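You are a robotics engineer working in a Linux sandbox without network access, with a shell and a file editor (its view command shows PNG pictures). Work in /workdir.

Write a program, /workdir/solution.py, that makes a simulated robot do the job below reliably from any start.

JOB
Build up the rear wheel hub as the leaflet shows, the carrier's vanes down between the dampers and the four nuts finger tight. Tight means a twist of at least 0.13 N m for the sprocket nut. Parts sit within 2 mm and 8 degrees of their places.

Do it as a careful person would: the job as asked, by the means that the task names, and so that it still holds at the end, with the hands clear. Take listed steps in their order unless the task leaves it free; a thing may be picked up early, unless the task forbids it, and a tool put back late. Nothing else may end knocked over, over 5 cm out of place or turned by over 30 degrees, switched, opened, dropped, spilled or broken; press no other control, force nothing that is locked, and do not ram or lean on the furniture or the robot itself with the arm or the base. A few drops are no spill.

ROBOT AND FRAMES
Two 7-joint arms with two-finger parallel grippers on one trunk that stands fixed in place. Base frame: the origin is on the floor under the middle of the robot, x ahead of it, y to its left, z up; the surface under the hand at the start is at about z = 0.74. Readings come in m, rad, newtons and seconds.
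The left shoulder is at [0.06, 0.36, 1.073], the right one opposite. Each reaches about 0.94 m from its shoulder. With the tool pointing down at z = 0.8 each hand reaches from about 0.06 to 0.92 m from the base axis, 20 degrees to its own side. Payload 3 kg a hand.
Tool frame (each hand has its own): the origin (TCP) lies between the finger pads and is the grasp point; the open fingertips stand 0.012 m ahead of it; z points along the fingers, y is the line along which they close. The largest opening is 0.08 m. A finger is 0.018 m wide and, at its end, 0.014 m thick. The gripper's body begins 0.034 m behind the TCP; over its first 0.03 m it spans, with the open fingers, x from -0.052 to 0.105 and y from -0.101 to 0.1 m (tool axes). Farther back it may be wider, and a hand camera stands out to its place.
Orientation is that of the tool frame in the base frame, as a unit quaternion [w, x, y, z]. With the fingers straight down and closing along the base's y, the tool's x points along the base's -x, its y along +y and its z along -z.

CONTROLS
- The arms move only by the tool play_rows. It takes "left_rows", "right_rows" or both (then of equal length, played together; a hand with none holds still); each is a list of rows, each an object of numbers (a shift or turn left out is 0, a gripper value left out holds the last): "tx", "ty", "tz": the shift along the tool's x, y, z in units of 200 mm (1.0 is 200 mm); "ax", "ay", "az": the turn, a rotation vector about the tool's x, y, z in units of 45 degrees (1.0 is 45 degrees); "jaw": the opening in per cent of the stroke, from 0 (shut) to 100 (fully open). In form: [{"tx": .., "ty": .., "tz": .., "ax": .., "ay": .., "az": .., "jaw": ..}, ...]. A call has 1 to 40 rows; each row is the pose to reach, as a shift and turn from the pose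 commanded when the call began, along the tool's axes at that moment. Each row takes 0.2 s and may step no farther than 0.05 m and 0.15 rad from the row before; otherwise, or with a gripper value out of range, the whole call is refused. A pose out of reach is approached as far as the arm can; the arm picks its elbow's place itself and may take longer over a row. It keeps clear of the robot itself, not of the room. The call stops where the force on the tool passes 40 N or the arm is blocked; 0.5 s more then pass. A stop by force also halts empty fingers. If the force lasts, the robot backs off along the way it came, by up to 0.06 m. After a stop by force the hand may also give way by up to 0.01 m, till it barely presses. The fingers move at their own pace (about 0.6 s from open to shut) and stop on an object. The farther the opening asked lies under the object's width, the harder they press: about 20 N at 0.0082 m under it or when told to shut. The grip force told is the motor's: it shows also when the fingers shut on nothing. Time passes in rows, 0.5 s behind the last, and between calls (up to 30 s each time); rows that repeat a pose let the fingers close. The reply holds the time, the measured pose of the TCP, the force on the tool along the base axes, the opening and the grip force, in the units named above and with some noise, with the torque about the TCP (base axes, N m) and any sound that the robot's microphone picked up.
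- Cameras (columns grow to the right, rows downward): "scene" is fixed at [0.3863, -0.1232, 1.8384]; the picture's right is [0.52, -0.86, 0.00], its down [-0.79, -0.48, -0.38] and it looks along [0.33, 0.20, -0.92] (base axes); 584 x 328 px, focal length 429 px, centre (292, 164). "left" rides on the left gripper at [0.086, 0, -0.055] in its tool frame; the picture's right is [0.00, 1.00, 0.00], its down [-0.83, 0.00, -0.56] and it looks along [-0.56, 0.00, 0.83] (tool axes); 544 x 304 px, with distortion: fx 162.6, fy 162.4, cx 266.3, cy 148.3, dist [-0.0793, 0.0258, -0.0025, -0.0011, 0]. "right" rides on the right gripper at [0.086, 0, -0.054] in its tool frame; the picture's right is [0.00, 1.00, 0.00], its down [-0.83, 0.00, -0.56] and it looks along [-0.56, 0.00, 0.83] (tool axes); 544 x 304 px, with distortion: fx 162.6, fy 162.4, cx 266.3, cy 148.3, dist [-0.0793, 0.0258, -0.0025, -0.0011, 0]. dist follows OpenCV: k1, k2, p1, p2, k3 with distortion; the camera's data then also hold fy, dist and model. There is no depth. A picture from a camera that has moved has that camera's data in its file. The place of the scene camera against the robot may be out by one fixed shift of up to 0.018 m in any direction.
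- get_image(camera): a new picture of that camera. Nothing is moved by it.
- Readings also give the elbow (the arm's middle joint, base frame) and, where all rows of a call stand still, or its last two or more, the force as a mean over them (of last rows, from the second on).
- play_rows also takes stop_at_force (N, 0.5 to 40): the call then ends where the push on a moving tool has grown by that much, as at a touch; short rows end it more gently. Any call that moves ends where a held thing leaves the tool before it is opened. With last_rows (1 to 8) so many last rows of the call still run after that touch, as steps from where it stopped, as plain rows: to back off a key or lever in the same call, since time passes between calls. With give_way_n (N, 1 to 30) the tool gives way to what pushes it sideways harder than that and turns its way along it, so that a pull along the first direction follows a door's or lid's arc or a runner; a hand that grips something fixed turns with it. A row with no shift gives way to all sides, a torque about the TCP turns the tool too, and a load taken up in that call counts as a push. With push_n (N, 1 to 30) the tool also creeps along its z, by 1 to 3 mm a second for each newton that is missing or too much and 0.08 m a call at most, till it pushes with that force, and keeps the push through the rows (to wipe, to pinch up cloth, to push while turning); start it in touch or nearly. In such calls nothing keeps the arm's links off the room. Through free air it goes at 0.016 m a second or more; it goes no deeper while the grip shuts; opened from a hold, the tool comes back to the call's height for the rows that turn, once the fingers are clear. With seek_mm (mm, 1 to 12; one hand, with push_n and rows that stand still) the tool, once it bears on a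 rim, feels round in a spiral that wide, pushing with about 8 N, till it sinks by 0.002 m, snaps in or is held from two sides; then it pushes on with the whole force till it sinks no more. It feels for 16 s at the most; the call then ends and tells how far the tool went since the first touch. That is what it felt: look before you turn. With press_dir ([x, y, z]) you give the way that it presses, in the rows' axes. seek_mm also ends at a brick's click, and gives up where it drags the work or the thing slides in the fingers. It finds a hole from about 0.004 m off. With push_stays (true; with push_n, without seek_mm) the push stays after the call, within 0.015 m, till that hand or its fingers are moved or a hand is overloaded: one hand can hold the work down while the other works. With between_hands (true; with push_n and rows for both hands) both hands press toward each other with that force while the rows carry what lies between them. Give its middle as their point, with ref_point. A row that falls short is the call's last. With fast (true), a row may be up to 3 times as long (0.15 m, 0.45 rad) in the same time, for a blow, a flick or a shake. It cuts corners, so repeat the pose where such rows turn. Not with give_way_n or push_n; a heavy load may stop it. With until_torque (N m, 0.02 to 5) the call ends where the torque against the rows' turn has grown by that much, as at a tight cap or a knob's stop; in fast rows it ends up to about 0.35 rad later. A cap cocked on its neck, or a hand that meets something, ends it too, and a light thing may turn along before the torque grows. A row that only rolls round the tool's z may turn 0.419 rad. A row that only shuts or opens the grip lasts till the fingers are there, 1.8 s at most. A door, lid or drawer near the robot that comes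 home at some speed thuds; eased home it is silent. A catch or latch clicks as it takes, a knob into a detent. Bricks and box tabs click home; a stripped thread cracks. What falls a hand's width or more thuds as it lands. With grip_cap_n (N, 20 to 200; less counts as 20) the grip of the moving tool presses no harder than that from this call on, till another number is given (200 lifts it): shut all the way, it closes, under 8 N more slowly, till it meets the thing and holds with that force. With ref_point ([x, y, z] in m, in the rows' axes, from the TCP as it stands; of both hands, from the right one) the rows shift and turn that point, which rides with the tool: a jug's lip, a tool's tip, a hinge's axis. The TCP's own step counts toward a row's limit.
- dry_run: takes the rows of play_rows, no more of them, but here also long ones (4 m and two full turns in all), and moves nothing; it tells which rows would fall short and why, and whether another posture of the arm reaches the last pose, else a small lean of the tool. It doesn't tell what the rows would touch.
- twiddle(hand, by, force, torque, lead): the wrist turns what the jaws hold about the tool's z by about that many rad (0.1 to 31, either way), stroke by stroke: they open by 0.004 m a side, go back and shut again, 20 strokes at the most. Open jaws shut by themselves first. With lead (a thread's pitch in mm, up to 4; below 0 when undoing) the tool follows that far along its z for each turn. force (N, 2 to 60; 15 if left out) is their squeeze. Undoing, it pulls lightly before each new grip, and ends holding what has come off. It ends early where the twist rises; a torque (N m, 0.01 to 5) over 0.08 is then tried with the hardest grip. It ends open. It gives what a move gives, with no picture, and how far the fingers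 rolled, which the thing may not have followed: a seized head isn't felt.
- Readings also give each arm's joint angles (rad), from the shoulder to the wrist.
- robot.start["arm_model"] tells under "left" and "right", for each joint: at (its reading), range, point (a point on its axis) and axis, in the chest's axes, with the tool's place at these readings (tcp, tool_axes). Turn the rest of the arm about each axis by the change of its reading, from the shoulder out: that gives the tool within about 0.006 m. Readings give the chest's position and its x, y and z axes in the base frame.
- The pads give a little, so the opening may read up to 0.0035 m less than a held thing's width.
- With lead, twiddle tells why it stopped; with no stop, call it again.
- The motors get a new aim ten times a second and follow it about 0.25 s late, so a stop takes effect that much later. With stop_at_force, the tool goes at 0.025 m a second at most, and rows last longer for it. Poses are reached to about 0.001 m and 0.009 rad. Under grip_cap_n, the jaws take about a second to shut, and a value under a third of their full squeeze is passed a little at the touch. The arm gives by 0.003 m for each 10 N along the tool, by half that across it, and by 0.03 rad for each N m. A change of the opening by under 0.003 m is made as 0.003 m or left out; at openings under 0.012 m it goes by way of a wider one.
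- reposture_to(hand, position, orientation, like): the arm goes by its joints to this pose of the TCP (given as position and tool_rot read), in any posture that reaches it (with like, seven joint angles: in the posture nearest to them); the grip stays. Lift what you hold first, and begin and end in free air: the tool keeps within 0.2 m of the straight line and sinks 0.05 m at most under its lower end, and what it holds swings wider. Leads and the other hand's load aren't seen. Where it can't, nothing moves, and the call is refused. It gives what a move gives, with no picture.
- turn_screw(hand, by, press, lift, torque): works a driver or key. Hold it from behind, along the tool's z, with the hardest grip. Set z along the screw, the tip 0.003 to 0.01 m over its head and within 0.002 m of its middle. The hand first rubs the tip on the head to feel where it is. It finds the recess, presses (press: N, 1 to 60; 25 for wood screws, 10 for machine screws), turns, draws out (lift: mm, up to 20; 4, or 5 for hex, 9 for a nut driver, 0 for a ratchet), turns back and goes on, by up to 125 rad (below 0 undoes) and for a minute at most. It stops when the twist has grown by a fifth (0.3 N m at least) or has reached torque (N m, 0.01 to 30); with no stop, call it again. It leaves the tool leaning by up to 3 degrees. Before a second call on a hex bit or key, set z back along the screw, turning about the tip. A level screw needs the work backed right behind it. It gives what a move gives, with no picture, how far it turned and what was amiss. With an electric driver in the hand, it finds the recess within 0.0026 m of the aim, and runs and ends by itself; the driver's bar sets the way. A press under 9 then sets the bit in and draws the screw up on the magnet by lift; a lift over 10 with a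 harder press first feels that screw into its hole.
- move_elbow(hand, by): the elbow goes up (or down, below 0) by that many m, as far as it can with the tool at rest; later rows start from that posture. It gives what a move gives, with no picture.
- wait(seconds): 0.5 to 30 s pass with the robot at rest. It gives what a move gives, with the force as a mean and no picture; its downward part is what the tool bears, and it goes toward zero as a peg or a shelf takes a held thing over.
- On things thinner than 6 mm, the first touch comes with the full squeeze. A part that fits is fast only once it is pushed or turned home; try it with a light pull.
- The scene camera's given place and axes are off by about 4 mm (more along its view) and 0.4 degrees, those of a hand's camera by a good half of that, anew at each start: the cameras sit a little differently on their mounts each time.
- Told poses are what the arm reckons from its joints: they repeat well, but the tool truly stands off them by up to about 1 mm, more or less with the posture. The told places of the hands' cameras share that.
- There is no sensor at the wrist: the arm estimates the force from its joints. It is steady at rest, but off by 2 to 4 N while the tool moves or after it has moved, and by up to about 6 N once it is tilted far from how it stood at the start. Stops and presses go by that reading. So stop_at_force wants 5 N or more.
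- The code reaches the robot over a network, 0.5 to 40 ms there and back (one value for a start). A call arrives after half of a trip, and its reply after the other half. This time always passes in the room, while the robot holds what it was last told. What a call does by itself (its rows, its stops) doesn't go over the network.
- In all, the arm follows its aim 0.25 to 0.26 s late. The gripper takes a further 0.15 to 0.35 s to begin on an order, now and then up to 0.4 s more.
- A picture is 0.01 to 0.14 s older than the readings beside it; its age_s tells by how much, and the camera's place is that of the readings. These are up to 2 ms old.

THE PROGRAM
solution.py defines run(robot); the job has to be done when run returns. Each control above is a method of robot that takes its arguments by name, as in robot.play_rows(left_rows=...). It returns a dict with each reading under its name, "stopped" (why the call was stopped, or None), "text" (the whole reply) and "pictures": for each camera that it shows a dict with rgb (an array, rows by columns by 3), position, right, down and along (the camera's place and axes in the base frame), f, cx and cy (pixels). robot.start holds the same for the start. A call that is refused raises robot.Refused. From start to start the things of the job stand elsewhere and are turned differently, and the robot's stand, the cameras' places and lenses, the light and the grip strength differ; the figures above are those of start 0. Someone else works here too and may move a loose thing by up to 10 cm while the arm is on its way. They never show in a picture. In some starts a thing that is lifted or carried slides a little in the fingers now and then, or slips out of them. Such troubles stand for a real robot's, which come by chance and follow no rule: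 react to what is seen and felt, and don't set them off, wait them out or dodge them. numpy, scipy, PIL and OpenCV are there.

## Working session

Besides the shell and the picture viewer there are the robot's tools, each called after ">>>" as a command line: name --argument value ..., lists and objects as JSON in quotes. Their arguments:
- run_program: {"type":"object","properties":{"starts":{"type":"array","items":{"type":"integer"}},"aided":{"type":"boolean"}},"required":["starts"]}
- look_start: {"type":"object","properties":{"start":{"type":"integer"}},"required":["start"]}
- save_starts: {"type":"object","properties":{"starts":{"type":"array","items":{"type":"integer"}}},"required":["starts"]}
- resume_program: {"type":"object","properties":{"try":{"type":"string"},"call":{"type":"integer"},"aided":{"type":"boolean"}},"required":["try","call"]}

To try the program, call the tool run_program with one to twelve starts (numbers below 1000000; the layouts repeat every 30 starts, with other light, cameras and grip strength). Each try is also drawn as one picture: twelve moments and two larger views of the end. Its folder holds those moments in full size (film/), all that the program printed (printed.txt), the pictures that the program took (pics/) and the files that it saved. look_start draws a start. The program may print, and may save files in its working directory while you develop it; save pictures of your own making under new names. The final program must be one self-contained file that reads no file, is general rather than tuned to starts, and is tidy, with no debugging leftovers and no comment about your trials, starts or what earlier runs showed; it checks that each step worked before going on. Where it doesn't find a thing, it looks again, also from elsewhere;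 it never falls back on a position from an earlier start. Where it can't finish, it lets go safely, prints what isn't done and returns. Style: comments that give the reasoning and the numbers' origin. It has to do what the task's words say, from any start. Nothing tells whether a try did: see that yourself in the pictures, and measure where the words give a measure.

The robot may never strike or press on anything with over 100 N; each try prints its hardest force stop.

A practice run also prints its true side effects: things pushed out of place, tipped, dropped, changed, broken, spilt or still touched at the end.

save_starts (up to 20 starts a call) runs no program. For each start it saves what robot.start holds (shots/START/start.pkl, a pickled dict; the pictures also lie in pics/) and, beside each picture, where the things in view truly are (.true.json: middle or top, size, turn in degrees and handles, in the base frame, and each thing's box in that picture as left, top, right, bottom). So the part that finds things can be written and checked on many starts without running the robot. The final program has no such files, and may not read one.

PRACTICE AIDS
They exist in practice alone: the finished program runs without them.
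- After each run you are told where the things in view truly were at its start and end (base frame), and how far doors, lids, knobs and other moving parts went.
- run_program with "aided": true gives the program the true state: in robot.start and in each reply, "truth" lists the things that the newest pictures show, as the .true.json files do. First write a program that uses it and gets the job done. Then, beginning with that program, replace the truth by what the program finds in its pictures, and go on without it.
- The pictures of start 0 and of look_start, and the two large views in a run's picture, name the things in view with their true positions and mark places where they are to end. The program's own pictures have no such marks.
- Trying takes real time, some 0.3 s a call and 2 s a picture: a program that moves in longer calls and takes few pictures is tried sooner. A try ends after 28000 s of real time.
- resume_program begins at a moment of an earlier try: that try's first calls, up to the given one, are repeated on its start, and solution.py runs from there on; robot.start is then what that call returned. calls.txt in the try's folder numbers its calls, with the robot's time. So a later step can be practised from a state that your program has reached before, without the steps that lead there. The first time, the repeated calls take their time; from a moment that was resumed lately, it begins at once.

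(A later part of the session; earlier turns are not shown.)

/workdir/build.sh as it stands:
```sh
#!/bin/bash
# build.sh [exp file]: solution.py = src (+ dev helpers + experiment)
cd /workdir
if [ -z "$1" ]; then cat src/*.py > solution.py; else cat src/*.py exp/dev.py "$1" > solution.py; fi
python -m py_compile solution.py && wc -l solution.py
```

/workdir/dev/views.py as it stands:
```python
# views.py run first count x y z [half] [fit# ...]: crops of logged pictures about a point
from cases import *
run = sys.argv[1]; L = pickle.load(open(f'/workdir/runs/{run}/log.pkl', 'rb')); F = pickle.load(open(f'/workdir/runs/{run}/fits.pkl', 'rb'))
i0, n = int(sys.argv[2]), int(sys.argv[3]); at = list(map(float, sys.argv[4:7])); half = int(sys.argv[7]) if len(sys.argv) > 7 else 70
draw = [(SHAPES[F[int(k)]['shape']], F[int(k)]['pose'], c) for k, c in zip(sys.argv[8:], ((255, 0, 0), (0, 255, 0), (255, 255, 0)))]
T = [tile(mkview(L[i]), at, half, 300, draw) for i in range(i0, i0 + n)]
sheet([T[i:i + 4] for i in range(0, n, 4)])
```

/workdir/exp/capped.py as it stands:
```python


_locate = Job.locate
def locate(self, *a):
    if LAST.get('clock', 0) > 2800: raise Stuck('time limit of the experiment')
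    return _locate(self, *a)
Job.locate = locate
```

```bash
cd /workdir; awk '/== fit collar/{c++} c>=1' runs/051_start90/trace.txt | cut -c1-170 | tail -62 | grep -v '^ look'; cd dev; python views.py 051_start90 123 4 913 -253 748 110; grep -n 'BENCH *=' ../src/*.py; ls ../runs/051_start90 ../runs/051_start90/film
```

```text
  r c879 t1488.1 n4 [ 829.5 -263.2  915.6] y-82.9 err [-0.5  0.5 -0.5] F [ 2.  -0.5 -0.5] op 79.7/0   
  r c880 t1492.2 n18 [ 829.9 -263.7  807.7] y7.2 err [-0.1 -0.2 -0. ] F [ 1.6 -0.1 -0.1] op 79.7/0   
  r c882 t1493.6 n4 [ 830.2 -263.   916. ] y7.2 err [ 0.3  0.6 -0.1] F [-0.3 -0.2 -0.6] op 79.7/0   
  r c883 t1497.8 n18 [ 829.9 -263.6  807.7] y97.3 err [-0.1 -0.1 -0. ] F [-0.5 -0.7  0. ] op 79.7/0   
  r c885 t1499.1 n4 [ 830.5 -263.7  915.4] y97.3 err [ 0.6 -0.2 -0.7] F [-0.6  1.4 -1.8] op 79.7/0   
  r c886 t1503.3 n18 [ 830.2 -263.   808.3] y-172.9 err [0.2 0.5 0.6] F [-0.7  1.6 -0.1] op 79.7/0   
   fit#719 collar tumbled 123 [ 913. -253.  748.] -> [ 913.5 -253.3  747.9] lean 1 q 0.64
  r c888 t1506.7 n3 [ 830.2 -263.2  902.9] y-172.9 err [ 0.1 -0.  -0.2] F [-0.1  0.5 -0.2] op 79.7/0   
  r c889 t1511.7 n22 [642.5  60.1 903.4] y35.7 err [ 0.1 -0.1  0.3] F [ 0.3  0.  -0.7] op 79.7/0   
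   fit#720 sprocket see_hub [127] [643.26  60.77 830.68] yaw 1.14 lean [ 0.04 -0.05] q 0.73
== fit collar [ 0.  0. 51.] call 890 real 1681 loose hub0 bea0 dam0 car0 spr0 was0 nut0 col1
  r c891 t1517.6 n25 [ 874.3 -255.5  802.7] y-177.5 err [ 0.7 -0.4 -0.2] F [0.3 0.3 1.4] op 79.7/0   
   fit#721 collar examine [128] [ 913.34 -253.83  758.47] yaw 2.58 lean [ 0. -0.] q 0.65
   fit#722 collar examine [128] [ 911.8  -253.34  755.  ] yaw 2.58 lean [-0.  0.] q 0.54
   fit#723 collar examine [128] [ 913.44 -253.71  759.03] yaw 2.58 lean [0. 0.] q 0.65
  r c893 t1519.1 n4 [ 913.6 -252.8  787.5] y-177.5 err [0.2 0.9 0.5] F [0.7 0.4 0.4] op 39.6/0   
   fit#724 collar examine [128, 129] [ 913.42 -253.58  758.59] yaw 1.59 lean [ 0.08 -0.03] q 0.54
   fit#725 collar examine [128, 129] [ 911.91 -253.32  754.71] yaw 4.37 lean [-0.06  0.01] q 0.52
   fit#726 collar examine [128, 129] [ 913.43 -253.61  759.02] yaw 0.72 lean [ 0.08 -0.02] q 0.53
  r c895 t1521.9 n10 [ 913.6 -253.6  762.3] y-178.9 err [0.2 0.  0.3] F [ 0.3 -0.5  0.5] op 39.6/0 {'stop_at_force': 7}  
   lower -> 0.28
  r c896 t1523.1 n1 [ 913.6 -253.6  762.3] y-178.9 err [0.1 0.  0.2] F [ 0.3 -0.5  0.5] op 23.4/30   
   fit#727 collar see_load [130] [-0.46 -0.01 -0.14] yaw -180.00 lean [-0.02 -0.09] q 0.45
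  r c898 t1524.1 n2 [ 913.1 -253.5  782.5] y-178.9 err [-0.4  0.1  0.4] F [0.  0.7 0.5] op 23.4/30   
  r c899 t1530.0 n21 [ 722.4 -277.1  792.6] y21.9 err [0.1 0.3 0.1] F [ 1.3  1.3 -1.1] op 23.0/30   
  r c900 t1536.0 n27 [643.2  60.9 894.6] y-28.8 err [-0.3  0.2  0.9] F [-0.4  1.7 -0.8] op 23.0/30   
   fit#728 collar see_load [131] [ 0.    0.01 -3.22] yaw -180.00 lean [ 0.05 -0.19] q 0.69
   fit#729 sprocket see_hub [131] [644.88  60.87 830.47] yaw 1.36 lean [-0.    0.04] q 0.81
  r c902 t1537.2 n2 [645.1  60.4 892.3] y-28.8 err [-0.  -0.3  0.4] F [ 0.1  1.6 -1.3] op 23.0/29   
  r c903 t1538.7 n7 [643.9  60.3 886.9] y-28.7 err [-1.2 -0.4  6. ] F [ 1.  -1.4  0.4] op 23.0/30 {'stop_at_force': 7} stopped in row 5 (right hand): the force on the too
  r c904 t1539.7 n4 [644.2  60.4 887.2] y-28.8 err [-0.9 -0.3  6.3] F [ 1.8 -0.5 -0.2] op 23.0/30 {'stop_at_force': 7} stopped in row 2 (right hand): the force on the too
   lower -> 6.26
  r c905 t1541.1 n4 [645.6  60.7 897.1] y-28.5 err [ 0.5 -0.   0.2] F [1.5 0.1 0.7] op 23.0/30   
   fit#730 collar see_load [132] [ 0.    0.   -0.37] yaw -180.00 lean [0.03 0.13] q 0.67
   fit#731 sprocket see_hub [132] [644.96  60.79 830.46] yaw 1.17 lean [-0.02  0.01] q 0.88
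  r c907 t1542.2 n2 [644.6  61.2 892.8] y-28.5 err [-0.   0.2  0.5] F [0.3 0.2 0.7] op 23.0/29   
  r c908 t1544.0 n7 [644.4  60.1 887.3] y-29.0 err [-0.2 -0.9  6. ] F [-0.1  1.3  1.1] op 23.0/30 {'stop_at_force': 7} stopped in row 6 (right hand): the force on the too
  r c909 t1544.9 n4 [644.4  60.3 887.4] y-28.9 err [-0.2 -0.7  6.1] F [-0.9  1.3  1.3] op 23.0/29 {'stop_at_force': 7} stopped in row 2 (right hand): the force on the too
   lower -> 6.08
  r c910 t1548.8 n5 [642.1  60.6 868.1] y-29.5 err [ -2.2   0.3 -19.2] F [1.  1.7 1.4] op 23.0/30 {'push_n': 12, 'seek_mm': 3} stopped in row 5 (right hand): it sank and 
  r c911 t1550.2 n4 [642.7  60.4 873.8] y-28.9 err [-1.9 -0.6 -2. ] F [ 0.1  0.7 -1.3] op 23.0/30 {'stop_at_force': 7} stopped in row 4 (right hand): the force on the too
   lower -> -2.02
  r c912 t1551.3 n1 [642.8  60.4 873.8] y-28.9 err [0.1 0.  0. ] F [ 0.4  0.9 -1.2] op 34.1/0   
  r c913 t1553.0 n5 [645.4  61.2 882.7] y-29.0 err [ 0.4  0.4 -0.1] F [-0.5  0.5 -0.1] op 34.1/0   
  r c914 t1554.8 n4 [645.3  61.3 882.6] y-29.0 err [ 0.3  0.5 -0.2] F [-0.5  0.3 -0.2] op 17.9/0   
  r c915 t1557.1 n13 [644.8  60.7 871. ] y-29.0 err [-0.2 -0.1 12.2] F [-0.1 -0.4  1.3] op 17.9/0 {'stop_at_force': 7} stopped in row 9 (right hand): the force on the too
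  r c916 t1558.4 n7 [645.1  60.6 871. ] y-29.0 err [ 0.1 -0.2 12.2] F [-0.1 -0.5  0.8] op 18.1/0 {'stop_at_force': 7} stopped in row 4 (right hand): the force on the tool
   lower -> 12.20
   feel -> 0.20
  r c917 t1559.3 n2 [644.8  60.4 903.9] y-29.0 err [-0.3 -0.2  0.8] F [ 0.8 -1.  -0.9] op 17.9/0   
  r c918 t1564.0 n21 [ 599.6 -479.7  950.9] y-0.0 err [-0.4  0.3  0.9] F [-0.7 -0.2  1.1] op 79.6/0   
>>> The hub is built up and the nuts are tight.
>>> real 1724 s, sim 1564 s, 918 calls, 133 looks
../src/30_vision.py:5:BENCH = 550, 960    # from the table's front edge to the foot of the leaflet, which shows the parts too
../runs/051_start90:
calls.txt
film
film.png
fits.pkl
log.pkl
pics
printed.txt
solution.py
states.pkl
trace.txt

../runs/051_start90/film:
00_0s.png
01_46s.png
02_108s.png
03_164s.png
04_236s.png
05_373s.png
06_528s.png
07_805s.png
08_942s.png
09_1103s.png
10_1358s.png
11_1564s.png
```

View /workdir/tmp/a.png

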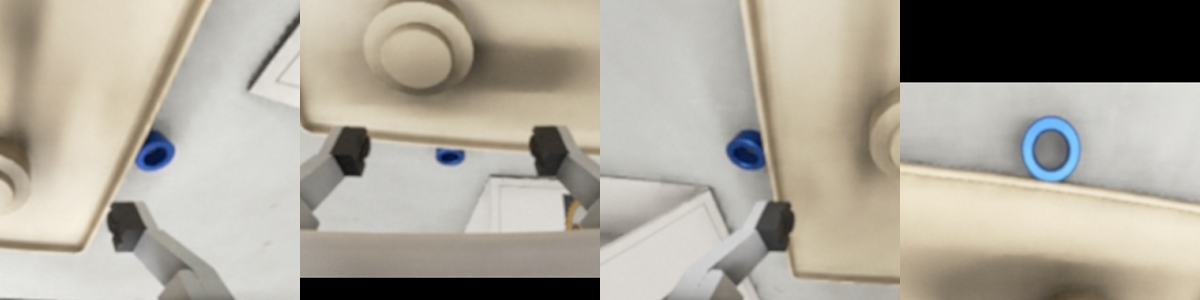

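```bash
cd /workdir; cat src/10_geom.py; sed -n 1,90p src/20_shapes.py; sed -n 1,150p src/30_vision.py
```

```text
import copy
import math
from dataclasses import dataclass, replace

import cv2
import numpy as np
from scipy.ndimage import maximum_filter
from scipy.spatial.transform import Rotation

# All lengths are in mm and all angles in degrees; poses are 4 x 4 matrices.

UP = np.array([0.0, 0.0, 1.0])


# ---------------------------------------------------------------- poses

def shift(x=0.0, y=0.0, z=0.0):
    pose = np.eye(4)
    pose[:3, 3] = x, y, z
    return pose


def turn(x=0.0, y=0.0, z=0.0):
    """The pose that turns by this rotation vector."""
    pose = np.eye(4)
    pose[:3, :3] = Rotation.from_rotvec([x, y, z], degrees=True).as_matrix()
    return pose


def upright(position, yaw=0.0):
    return shift(*position) @ turn(z=yaw)


def inverse(pose):
    return np.linalg.inv(pose)


def carry(pose, points):
    return np.asarray(points, float) @ pose[:3, :3].T + pose[:3, 3]


def rotation_vector(pose):
    return Rotation.from_matrix(pose[:3, :3]).as_rotvec(degrees=True)


def yaw_of(pose):
    return math.degrees(math.atan2(pose[1, 0] - pose[0, 1], pose[0, 0] + pose[1, 1]))


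def lean_of(pose):
    return math.degrees(math.acos(np.clip(pose[2, 2], -1, 1)))


def levelled(pose, height=None):
    """The pose without its lean, and at this height if one is given."""
    return upright((*pose[:2, 3], pose[2, 3] if height is None else height), yaw_of(pose))


def at_least(pose, height):
    return shift(z=max(0.0, height - pose[2, 3])) @ pose


def nudged(pose, step):
    """The pose shifted by step[:3] and turned about its own origin by step[3:]."""
    out = turn(*step[3:]) @ pose
    out[:3, 3] = pose[:3, 3] + step[:3]
    return out


def difference(pose, other):
    """The step that nudges the other pose onto this one."""
    return np.r_[pose[:3, 3] - other[:3, 3], rotation_vector(pose @ inverse(other))]


def wrapped(angle, period=360.0):
    return (angle + period / 2) % period - period / 2


def heading(angle):
    return np.array([math.cos(math.radians(angle)), math.sin(math.radians(angle)), 0.0])


def apart(a, b):
    """Level distance between two poses."""
    return float(np.linalg.norm(a[:2, 3] - b[:2, 3]))


def unit(v):
    return v / (np.linalg.norm(v, axis=-1, keepdims=True) + 1e-12)


# ---------------------------------------------------------------- shapes
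# An edge is sampled as rows of (point, direction, normal of the face on its left, normal of
# the face on its right); it is looked for where just one of the two faces is turned to the
# camera. A solid is a convex body, as rows (normal, offset); it hides what lies behind it.

def edge(a, b, left=UP, right=-UP, step=2.0, trim=0.12):
    a, b = np.array(a, float), np.array(b, float)
    count = max(1, round(np.linalg.norm(b - a) / step))
    along = trim + (1 - 2 * trim) * (np.arange(count) + 0.5) / count
    rest = np.tile(np.r_[unit(b - a), left, right], (count, 1))
    return np.hstack([a + along[:, None] * (b - a), rest])


def circle(radius, count=32, centre=(0, 0), start=0.0):
    return np.array([radius * heading(start + 360 * i / count)[:2] + centre for i in range(count)])


def spun(polygon, angle):
    return np.array(polygon, float) @ turn(z=angle)[:2, :2].T


def line(polygon, z, step=2.0):
    """A closed line on a face that looks up, seen from every side."""
    corners = [np.r_[p, z] for p in polygon]
    return np.vstack([edge(a, b, step=step) for a, b in zip(corners, corners[1:] + corners[:1])])


def ring(radius, z, centre=(0, 0), sense=1):
    """A circle; with sense 1 the part lies inside it, with -1 outside."""
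    count = int(np.clip(radius * 3, 20, 150))
    inscribed = radius / math.cos(math.pi / count)
    return line(circle(inscribed, count, centre)[::sense], z, step=99)


def body(*levels, step=2.0):
    """Outline edges and solid of a body through (polygon, z) levels, from the bottom up."""
    corners = np.array([[np.r_[p, z] for p in polygon] for polygon, z in levels])
    ahead = np.roll(corners, -1, axis=1)
    walls = unit(np.cross((ahead - corners)[:-1], corners[1:] - corners[:-1]))
    count = corners.shape[1]
    faces = np.concatenate([[np.tile(-UP, (count, 1))], walls, [np.tile(UP, (count, 1))]])
    edges = []
    for k in range(len(levels)):
        for i in range(count):
            edges.append(edge(corners[k, i], ahead[k, i], faces[k + 1, i], faces[k, i], step))
            if k:
                edges.append(edge(corners[k - 1, i], corners[k, i], faces[k, i - 1], faces[k, i], step))
    offsets = (walls * corners[:-1]).sum(-1, keepdims=True)
    solid = np.vstack([np.concatenate([walls, offsets], -1).reshape(-1, 4),
                       np.r_[UP, levels[-1][1]], np.r_[-UP, -levels[0][1]]])
    return np.vstack(edges), solid


def block(polygon, bottom, top):
    return body((polygon, bottom), (polygon, top), step=99)[1]


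def box(x0, x1, y0, y1):
    return [(x0, y0), (x1, y0), (x1, y1), (x0, y1)]


def carry_edges(pose, edges):
    out = (edges.reshape(-1, 4, 3) @ pose[:3, :3].T).reshape(-1, 12)
    out[:, :3] += pose[:3, 3]
    return out


def carry_solid(pose, solid):
    normals = solid[:, :3] @ pose[:3, :3].T
    return np.column_stack([normals, solid[:, 3] + normals @ pose[:3, 3]])


def fourfold(edges):
    return np.vstack([carry_edges(turn(z=90 * k), np.vstack(edges)) for k in range(4)])


@dataclass(eq=False)
class Mark:
    """What gives a part away from afar: circles of these radii (negative: the part lies outside
    the circle), blurred by so much, at this level under its top, and in this tone."""
    sure: float             # the share of its edges that has to be found there; most look-alikes stay under it
    radii: tuple
    blur: float
    level: float = 0.0
    tone: tuple = None


@dataclass(eq=False)


# ---------------------------------------------------------------- pictures

BENCH = 550, 960    # from the table's front edge to the foot of the leaflet, which shows the parts too
HAND_ROWS = 18      # the last rows of a hand camera's picture show the hand's own body
EDGE_FULL = 12.0    # grey levels per pixel from which an edge counts in full
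EDGE_FAINT = 3.0    # ... and under which it is taken for grain


class View:
    """One picture of a hand camera, with the camera's pose and the solids that the hand puts in the way."""

    def __init__(self, picture, pose, blinds):
        self.pose, self.blinds = pose, blinds
        self.lens = picture['f'], picture['fy'], picture['cx'], picture['cy']
        self.distortion = picture['dist']
        self.image = cv2.GaussianBlur(picture['rgb'].astype(np.float32), (0, 0), 0.5)
        self.accounted = np.zeros(self.image.shape[:2], np.uint8)

    def seen_from(self, frame):
        """The same picture, with everything told in another frame."""
        view = copy.copy(self)
        view.pose, view.blinds = inverse(frame) @ self.pose, [carry_solid(inverse(frame), solid) for solid in self.blinds]
        return view

    def without(self, things):
        """The same picture, in which the edges of these things (shape, pose) are accounted for."""
        view, solids = copy.copy(self), [solid for shape, pose in things for solid in shape.solids_at(pose)]
        view.accounted = self.accounted.copy()
        for shape, pose in things:
            points, inward = self.edges_of(shape, pose, solids)
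            ends = self.project(points)[:, None] + inward[:, None, ::-1] * [(2.5, -2.5), (-2.5, 2.5)]
            cv2.polylines(view.accounted, list(np.int32(np.rint(ends))), False, 1, 3)
        return view

    def project(self, points):
        local = (points - self.pose[:3, 3]) @ self.pose[:3, :3]
        depth = np.maximum(local[..., 2], 1e-3)
        x, y = local[..., 0] / depth, local[..., 1] / depth
        k1, k2, p1, p2, k3 = self.distortion
        r2 = np.minimum(x * x + y * y, 6)   # the polynomial folds back beyond the picture's corners
        gain = 1 + r2 * (k1 + r2 * (k2 + r2 * k3))
        fx, fy, cx, cy = self.lens
        return np.stack([cx + fx * (x * gain + 2 * p1 * x * y + p2 * (r2 + 2 * x * x)),
                         cy + fy * (y * gain + p1 * (r2 + 2 * y * y) + 2 * p2 * x * y)], -1)

    def shows(self, pixels):
        height, width = self.image.shape[:2]
        return ((pixels > 3) & (pixels < (width - 4, height - HAND_ROWS))).all(-1)

    def novel(self, pixels):
        """Which of a 2-d array of pixels may tell of something new."""
        return self.shows(pixels) & (cv2.remap(self.accounted, np.float32(pixels), None, cv2.INTER_NEAREST) == 0)

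    def sample(self, pixels, tone=None):
        """Colours (or the one tone) at a 2-d array of pixels."""
        pixels = np.clip(pixels, -9, 9999).astype(np.float32)
        colours = cv2.remap(self.image, pixels[..., 0], pixels[..., 1], cv2.INTER_CUBIC, borderMode=cv2.BORDER_REPLICATE)
        return colours if tone is None else colours @ np.float32(tone)[:, None]

    def hidden(self, points, solids):
        """Which points have a solid between them and the camera. Solids are shrunk so as not to hide their own edges."""
        out = np.zeros(len(points), bool)
        sight = self.pose[:3, 3] - points
        for solid in [*solids, *self.blinds]:
            rate = sight @ solid[:, :3].T
            at = (solid[:, 3] - 0.4 - points @ solid[:, :3].T) / np.where(rate == 0, 1e-9, rate)
            out |= np.where(rate < 0, at, 0).max(1).clip(0) < np.where(rate >= 0, at, 1).min(1).clip(max=1)
        return out

    def edges_of(self, shape, pose, others=()):
        """Points of the shape's visible edges, and there the picture's direction into the part."""
        edges = carry_edges(pose, shape.edges)
        sight = self.pose[:3, 3] - edges[:, :3]
        left, right = (sight * edges[:, 6:9]).sum(1), (sight * edges[:, 9:]).sum(1)
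        keep = (left * right <= 0) & self.shows(self.project(edges[:, :3]))
        keep[keep] = ~self.hidden(edges[keep, :3], [*shape.solids_at(pose), *others])
        points = edges[keep, :3]
        along = unit(self.project(points + 0.1 * edges[keep, 3:6]) - self.project(points))
        return points, np.sign(left[keep, None]) * along[:, ::-1] * (1, -1)

    def slope(self, profiles, tone):
        """Edge strength along profiles of colours that were sampled half a pixel apart."""
        rise = profiles[:, 2:] - profiles[:, :-2]
        return np.linalg.norm(rise, axis=-1) / math.sqrt(3) if tone is None else rise[..., 0]

    def nearest_edges(self, points, inward, tone, reach):
        """For each point, how many pixels inward the picture has an edge, how strong it is, and whether it runs the right way."""
        steps = np.arange(-int(2 * reach) - 2, int(2 * reach) + 3) / 2
        pixels = self.project(points)[:, None] + steps[:, None] * inward[:, None]
        along = 0.7 * inward[:, None, ::-1] * (1, -1)
        profiles = np.stack([self.sample(pixels + k * along, tone) for k in (-1, 0, 1)])
        slope = self.slope(profiles.mean(0), tone)
        before, here, after, steps = slope[:, :-2], slope[:, 1:-1], slope[:, 2:], steps[2:-2]
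        merit = ((here >= before) & (here > after)) * np.sqrt(here.clip(0)) * np.exp(-0.8 * (steps / reach) ** 2)
        best = np.arange(len(points)), merit.argmax(1)
        bend = np.minimum(before[best] - 2 * here[best] + after[best], -1e-6)
        between = np.clip(0.25 * (before[best] - after[best]) / bend, -0.25, 0.25)
        lengthwise = np.sqrt((((profiles[2] - profiles[0])[:, 2:-2][best] / 1.4) ** 2).mean(-1))
        return steps[best[1]] + between, here[best] * (merit[best] > 0), lengthwise < 0.45 * here[best]


def edge_equations(view, shape, pose, others, reach):
    """Weighted equations 'motion of the points x gradient = offset found' for one view of a shape."""
    points, inward = view.edges_of(shape, pose, others)
    if not len(points):
        return points, points, np.zeros(0), np.zeros(0, bool)
    offset, strength, straight = view.nearest_edges(points, inward, shape.tone, reach)
    pixels = view.project(points)
    gradient = np.stack([((view.project(points + 0.1 * axis) - pixels) * inward).sum(1) * 10 for axis in np.eye(3)], 1)
    clear = strength > EDGE_FAINT
    weight = np.sqrt(clear * np.minimum(strength / EDGE_FULL, 1) / (1 + (offset / (0.25 + 0.2 * reach)) ** 2))
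    weight /= 0.7       # pixels; neighbouring points err together, so each counts for less than its own scatter
    return points, gradient * weight[:, None], offset * weight, clear & straight & (abs(offset) < 0.7)


def motion_rows(points, gradient, about):
    return np.hstack([gradient, np.radians(np.cross(points - about, gradient))])


def refine(shape, pose, views, slack, others=(), reaches=(3, 2.5, 2, 2, 1.5, 1.5, 1.2, 1.2)):
    """Fits the shape's edges to the pictures. Returns the pose and the share of its edges that were found.

    slack: how far it may plausibly lie from the given pose (x, y, z, and about x, y, z).
    """
    expected, stiffness = pose, np.diag(1 / np.array(slack, float) ** 2)
    for reach in reaches:
        normal, pull, found = stiffness.copy(), stiffness @ difference(expected, pose), []
        for view in views:
            points, gradient, offset, hits = edge_equations(view, shape, pose, others, reach)
            rows = motion_rows(points, gradient, pose[:3, 3])
            normal += rows.T @ rows
            pull += rows.T @ offset
            found.append(hits)
        pose = nudged(pose, np.linalg.solve(normal, pull))
    found = np.concatenate(found)
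    return pose, found.sum() / max(len(found), 20)


def search(shape, poses, views, span, others=()):
    """The best of these poses, each also shifted in the level by up to span."""
    distance = min(np.linalg.norm(view.pose[:3, 3] - poses[0][:3, 3]) for view in views)
    pitch = max(1.3 * distance / views[0].lens[0], span / 25)      # a little over a pixel
    steps = np.arange(-int(span / pitch), int(span / pitch) + 1) * pitch
    shifts = np.array([(x, y, 0) for x in steps for y in steps])
    best, best_score = poses[0], -1.0
    for pose in poses:
        score, count = np.zeros(len(shifts)), 0
        for view in views:
```

```bash
cd /workdir; cat src/40_arm.py; python -m pyflakes --version 2>/dev/null; ./build.sh; awk 'length>140' solution.py | wc -l; grep -n -i 'start [0-9]\|trial\|run [0-9]\|debug\|earlier' solution.py
```

```text
# ---------------------------------------------------------------- arms

DOWN = np.diag([-1.0, 1.0, -1.0, 1.0])      # fingers down, closing along y, camera on the robot's side
TIP = 12.0          # the fingertips stand this far ahead of the TCP
STROKE = 80.0
TABLE = 740.0       # as the task tells it; each arm then feels for it


def tool_at(position, yaw, tilt=0.0):
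    """A tool pose. The tilt is about the closing line and swings the fingers away from the camera's side."""
    return upright(position, yaw) @ turn(y=-tilt) @ DOWN


def tool_yaw(pose):
    return math.degrees(math.atan2(-pose[0, 1], pose[1, 1]))


class Arm:
    """One arm with its gripper and its camera."""

    def __init__(self, robot, side):
        self.robot, self.side = robot, side
        self.sign = 1 if side == 'left' else -1
        self.shoulder = np.array([60.0, 360.0 * self.sign, 1073.0])
        self.read(robot.start)
        self.aim, self.aim_doubt = self.tool.copy(), 1.0
        self.told_mount = inverse(self.tool) @ self.camera_pose(robot.start['pictures'][side])
        self.mount = self.told_mount.copy()
        self.table = TABLE      # the table's height as this arm reckons it
        self.parked = False

    def read(self, reply):
        value = lambda name: np.array(reply[f'{self.side}_{name}'], float)
        self.tool = shift(*1000 * value('position'))
        self.tool[:3, :3] = Rotation.from_quat(np.roll(value('tool_rot'), -1)).as_matrix()
        self.force, self.opening = value('force'), 1000 * float(value('opening'))
        self.joints = np.degrees(value('joint angles'))
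        self.reply = reply

    @staticmethod
    def camera_pose(picture):
        pose = shift(*1000 * np.array(picture['position']))
        axes = np.column_stack([picture['right'], picture['down'], picture['along']])
        pose[:3, :3] = Rotation.from_matrix(axes).as_matrix()
        return pose

    def look(self):
        picture = self.robot.get_image(camera=self.side)['pictures'][self.side]
        tool = self.camera_pose(picture) @ inverse(self.told_mount)     # its axes are told more finely than the tool's
        tool[:3, 3] = self.tool[:3, 3]
        half = self.opening / 2
        fingers = [block(box(-11, 11, half - 2, half + 30), -40, TIP + 1), block(box(-11, 11, -half - 30, 2 - half), -40, TIP + 1)]
        view = View(picture, tool @ self.mount, [carry_solid(tool, finger) for finger in fingers])
        view.tool = tool
        return view

    def bearing_to(self, position):
        return math.degrees(math.atan2(position[1] - self.shoulder[1], position[0] - self.shoulder[0]))

    def roll(self, pose):
        """How far the last joint would be from the middle of its range (which spans 164 degrees either way)."""
        return wrapped(tool_yaw(pose) - self.bearing_to(pose[:3, 3]) + 45 * self.sign)

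    def stretch(self, pose):
        """Distance from shoulder to wrist, which lies 207 behind the TCP and 88 to the side. The arm is straight at 719."""
        arm = pose[:3, 3] - 207 * pose[:3, 2] - self.shoulder
        along = arm @ pose[:3, 2]
        return math.hypot(along, math.sqrt(arm @ arm - along ** 2) - 88)

    def within_reach(self, pose, stretch=700):
        """The pose, drawn toward the shoulder if it lies too far out."""
        while self.stretch(pose) > stretch:
            pose = shift(*-2 * heading(self.bearing_to(pose[:3, 3]))) @ pose
        return pose

    def play(self, poses, jaw=None, **options):
        """One call through these poses. Returns why it was stopped, or None."""
        rows = []
        for pose in poses:
            step = inverse(self.aim) @ pose
            row = dict(zip(('tx', 'ty', 'tz', 'ax', 'ay', 'az'), map(float, [*step[:3, 3] / 200, *rotation_vector(step) / 45])))
            rows.append(row if jaw is None else {**row, 'jaw': float(np.clip(100 * jaw / STROKE, 0, 100))})
        self.read(self.robot.play_rows(**{self.side + '_rows': rows}, **options))
        self.aim_doubt += (0.003 * np.linalg.norm(poses[-1][:3, 3] - self.aim[:3, 3])) ** 2 + 0.01
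        self.aim = poses[-1].copy()
        if self.reply['stopped'] or 'push_n' in options or 'give_way_n' in options:
            self.lose_aim()
        return self.reply['stopped']

    def lose_aim(self):
        """After a stop or a press the commanded pose lies off the measured one by what the arm gives."""
        along = self.tool[:3, 2]
        self.aim, self.aim_doubt = shift(*0.5 * along * max(0.0, -self.force @ along)) @ self.tool, 2.0

    def correct_aim(self):
        """Rows count from the commanded pose, which isn't told. In free air the tool stands within
        about 0.5 of it, so the reading corrects the running estimate."""
        miss = difference(self.tool, self.aim)
        gain = 1.0 if np.linalg.norm(miss[:3]) > 5 else self.aim_doubt / (self.aim_doubt + 0.25)
        self.aim, self.aim_doubt = nudged(self.aim, gain * miss), self.aim_doubt * (1 - gain)

    def path(self, start, target, pace):
        """Poses on the straight way to the target, with the wrist turning the way round that its range allows."""
        first, last = tool_yaw(start), tool_yaw(target)
        spin = wrapped(last - first)
        if abs(spin) > 20:
            whole = self.roll(target) - self.roll(start) + self.bearing_to(target[:3, 3]) - self.bearing_to(start[:3, 3])
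            spin += 360 * round((whole - spin) / 360)
        leaning = turn(z=-first) @ start
        swing = rotation_vector(turn(z=-last) @ target @ inverse(leaning))
        way = target[:3, 3] - start[:3, 3]
        count = max(1, math.ceil(np.linalg.norm(way) / pace), math.ceil(math.hypot(spin, *swing) / 8))
        poses = []
        for share in np.arange(1, count + 1) / count:
            poses.append(turn(z=first + share * spin) @ turn(*share * swing) @ leaning)
            poses[-1][:3, 3] = start[:3, 3] + share * way
        # A leaning hand swings its wrist outward as it turns.
        farthest = max(708, self.stretch(start), self.stretch(target)) + 1
        return [self.within_reach(pose, farthest) for pose in poses]

    def go(self, *targets, pace=32.0, rest=1, jaw=None, free=True, **options):
        """Moves through the targets, at pace mm a row. free: nothing is touched at the end."""
        poses = [self.aim]
        for target in targets:
            poses += self.path(poses[-1], target, pace)
        poses = poses[1:] + [poses[-1]] * rest
        while poses:
            count = 1      # a rotation vector tells turns of under 180 degrees only
            while count < min(40, len(poses)) and np.linalg.norm(rotation_vector(inverse(self.aim) @ poses[count])) < 165:
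                count += 1
            stopped = self.play(poses[:count], jaw, **options)
            if stopped:
                return stopped
            poses = poses[count:]
        if free and rest:
            self.correct_aim()
        return None

    def home_in(self, target, within=0.3, tries=5):
        """The joints move in steps of about a millimetre at the tool, so it takes some tries to stand right on a pose."""
        for _ in range(tries):
            miss = difference(target, self.tool)
            if np.linalg.norm(miss[:2]) < within and abs(miss[2]) < 1 and np.linalg.norm(miss[3:]) < 0.5:
                return
            self.go(nudged(self.aim, miss), rest=0)

    def set_jaw(self, opening, **options):
        return self.play([self.aim], opening, **options)

    def press(self, force, seconds, **options):
        """Creeps along the fingers till the tool pushes with this force."""
        return self.play([self.aim] * round(seconds / 0.2), push_n=force, **options)


def fit_mount(arm, views, hub):
    """Finds how the camera truly sits on the hand, from views of the hub all round.

    Each view alone puts the hub somewhere else; the mount is what makes them agree.
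    Returns the hub's pose, or None if it isn't there in all of them.
    """
    normal = np.diag(1 / np.array([20, 20, 20, 1, 1, 10, 2, 2, 2, 0.3, 0.3, 0.3]) ** 2)
    pull = np.zeros(12)
    for view in views:
        poses = [shift(z=z) @ pose for z in range(-12, 13, 4) for pose in turned(HUB, hub, 1)]
        seen = identify(HUB, poses, [view], 12, (10, 10, 10, 0.5, 0.5, 10))
        if seen is None:
            return None
        points, gradient, offset, _ = edge_equations(view, HUB, seen, (), 1.2)
        part = motion_rows(points, gradient, seen[:3, 3])
        camera = -motion_rows(points, gradient, view.pose[:3, 3]) @ np.kron(np.eye(2), view.tool[:3, :3])
        rows = np.hstack([part, camera])
        normal += rows.T @ rows
        pull += rows.T @ (offset + part @ difference(seen, hub))
    step = np.linalg.solve(normal, pull)
    arm.mount = nudged(arm.mount, step[6:])
    for view in views:
        view.pose = view.tool @ arm.mount
    return nudged(hub, step[:6])
1692 solution.py
2
```

```bash
cd /workdir; awk 'length>140{print FILENAME": "FNR": "$0}' src/*.py; cp -r src src_052; ./build.sh exp/capped.py
```

```text
src/50_grasp.py: 19:         return [(tool_at(position, yaw, lean), width, 0.0) for position, yaw, width in self.grips for lean in np.arange(-self.tilt, self.tilt + 1, 5)]
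src/60_job.py: 321:         return [(shape, self.hub @ seat) for shape, seat in self.fitted] + [(part.shape, part.pose) for part in self.loose if part is not but]
1792 solution.py
```

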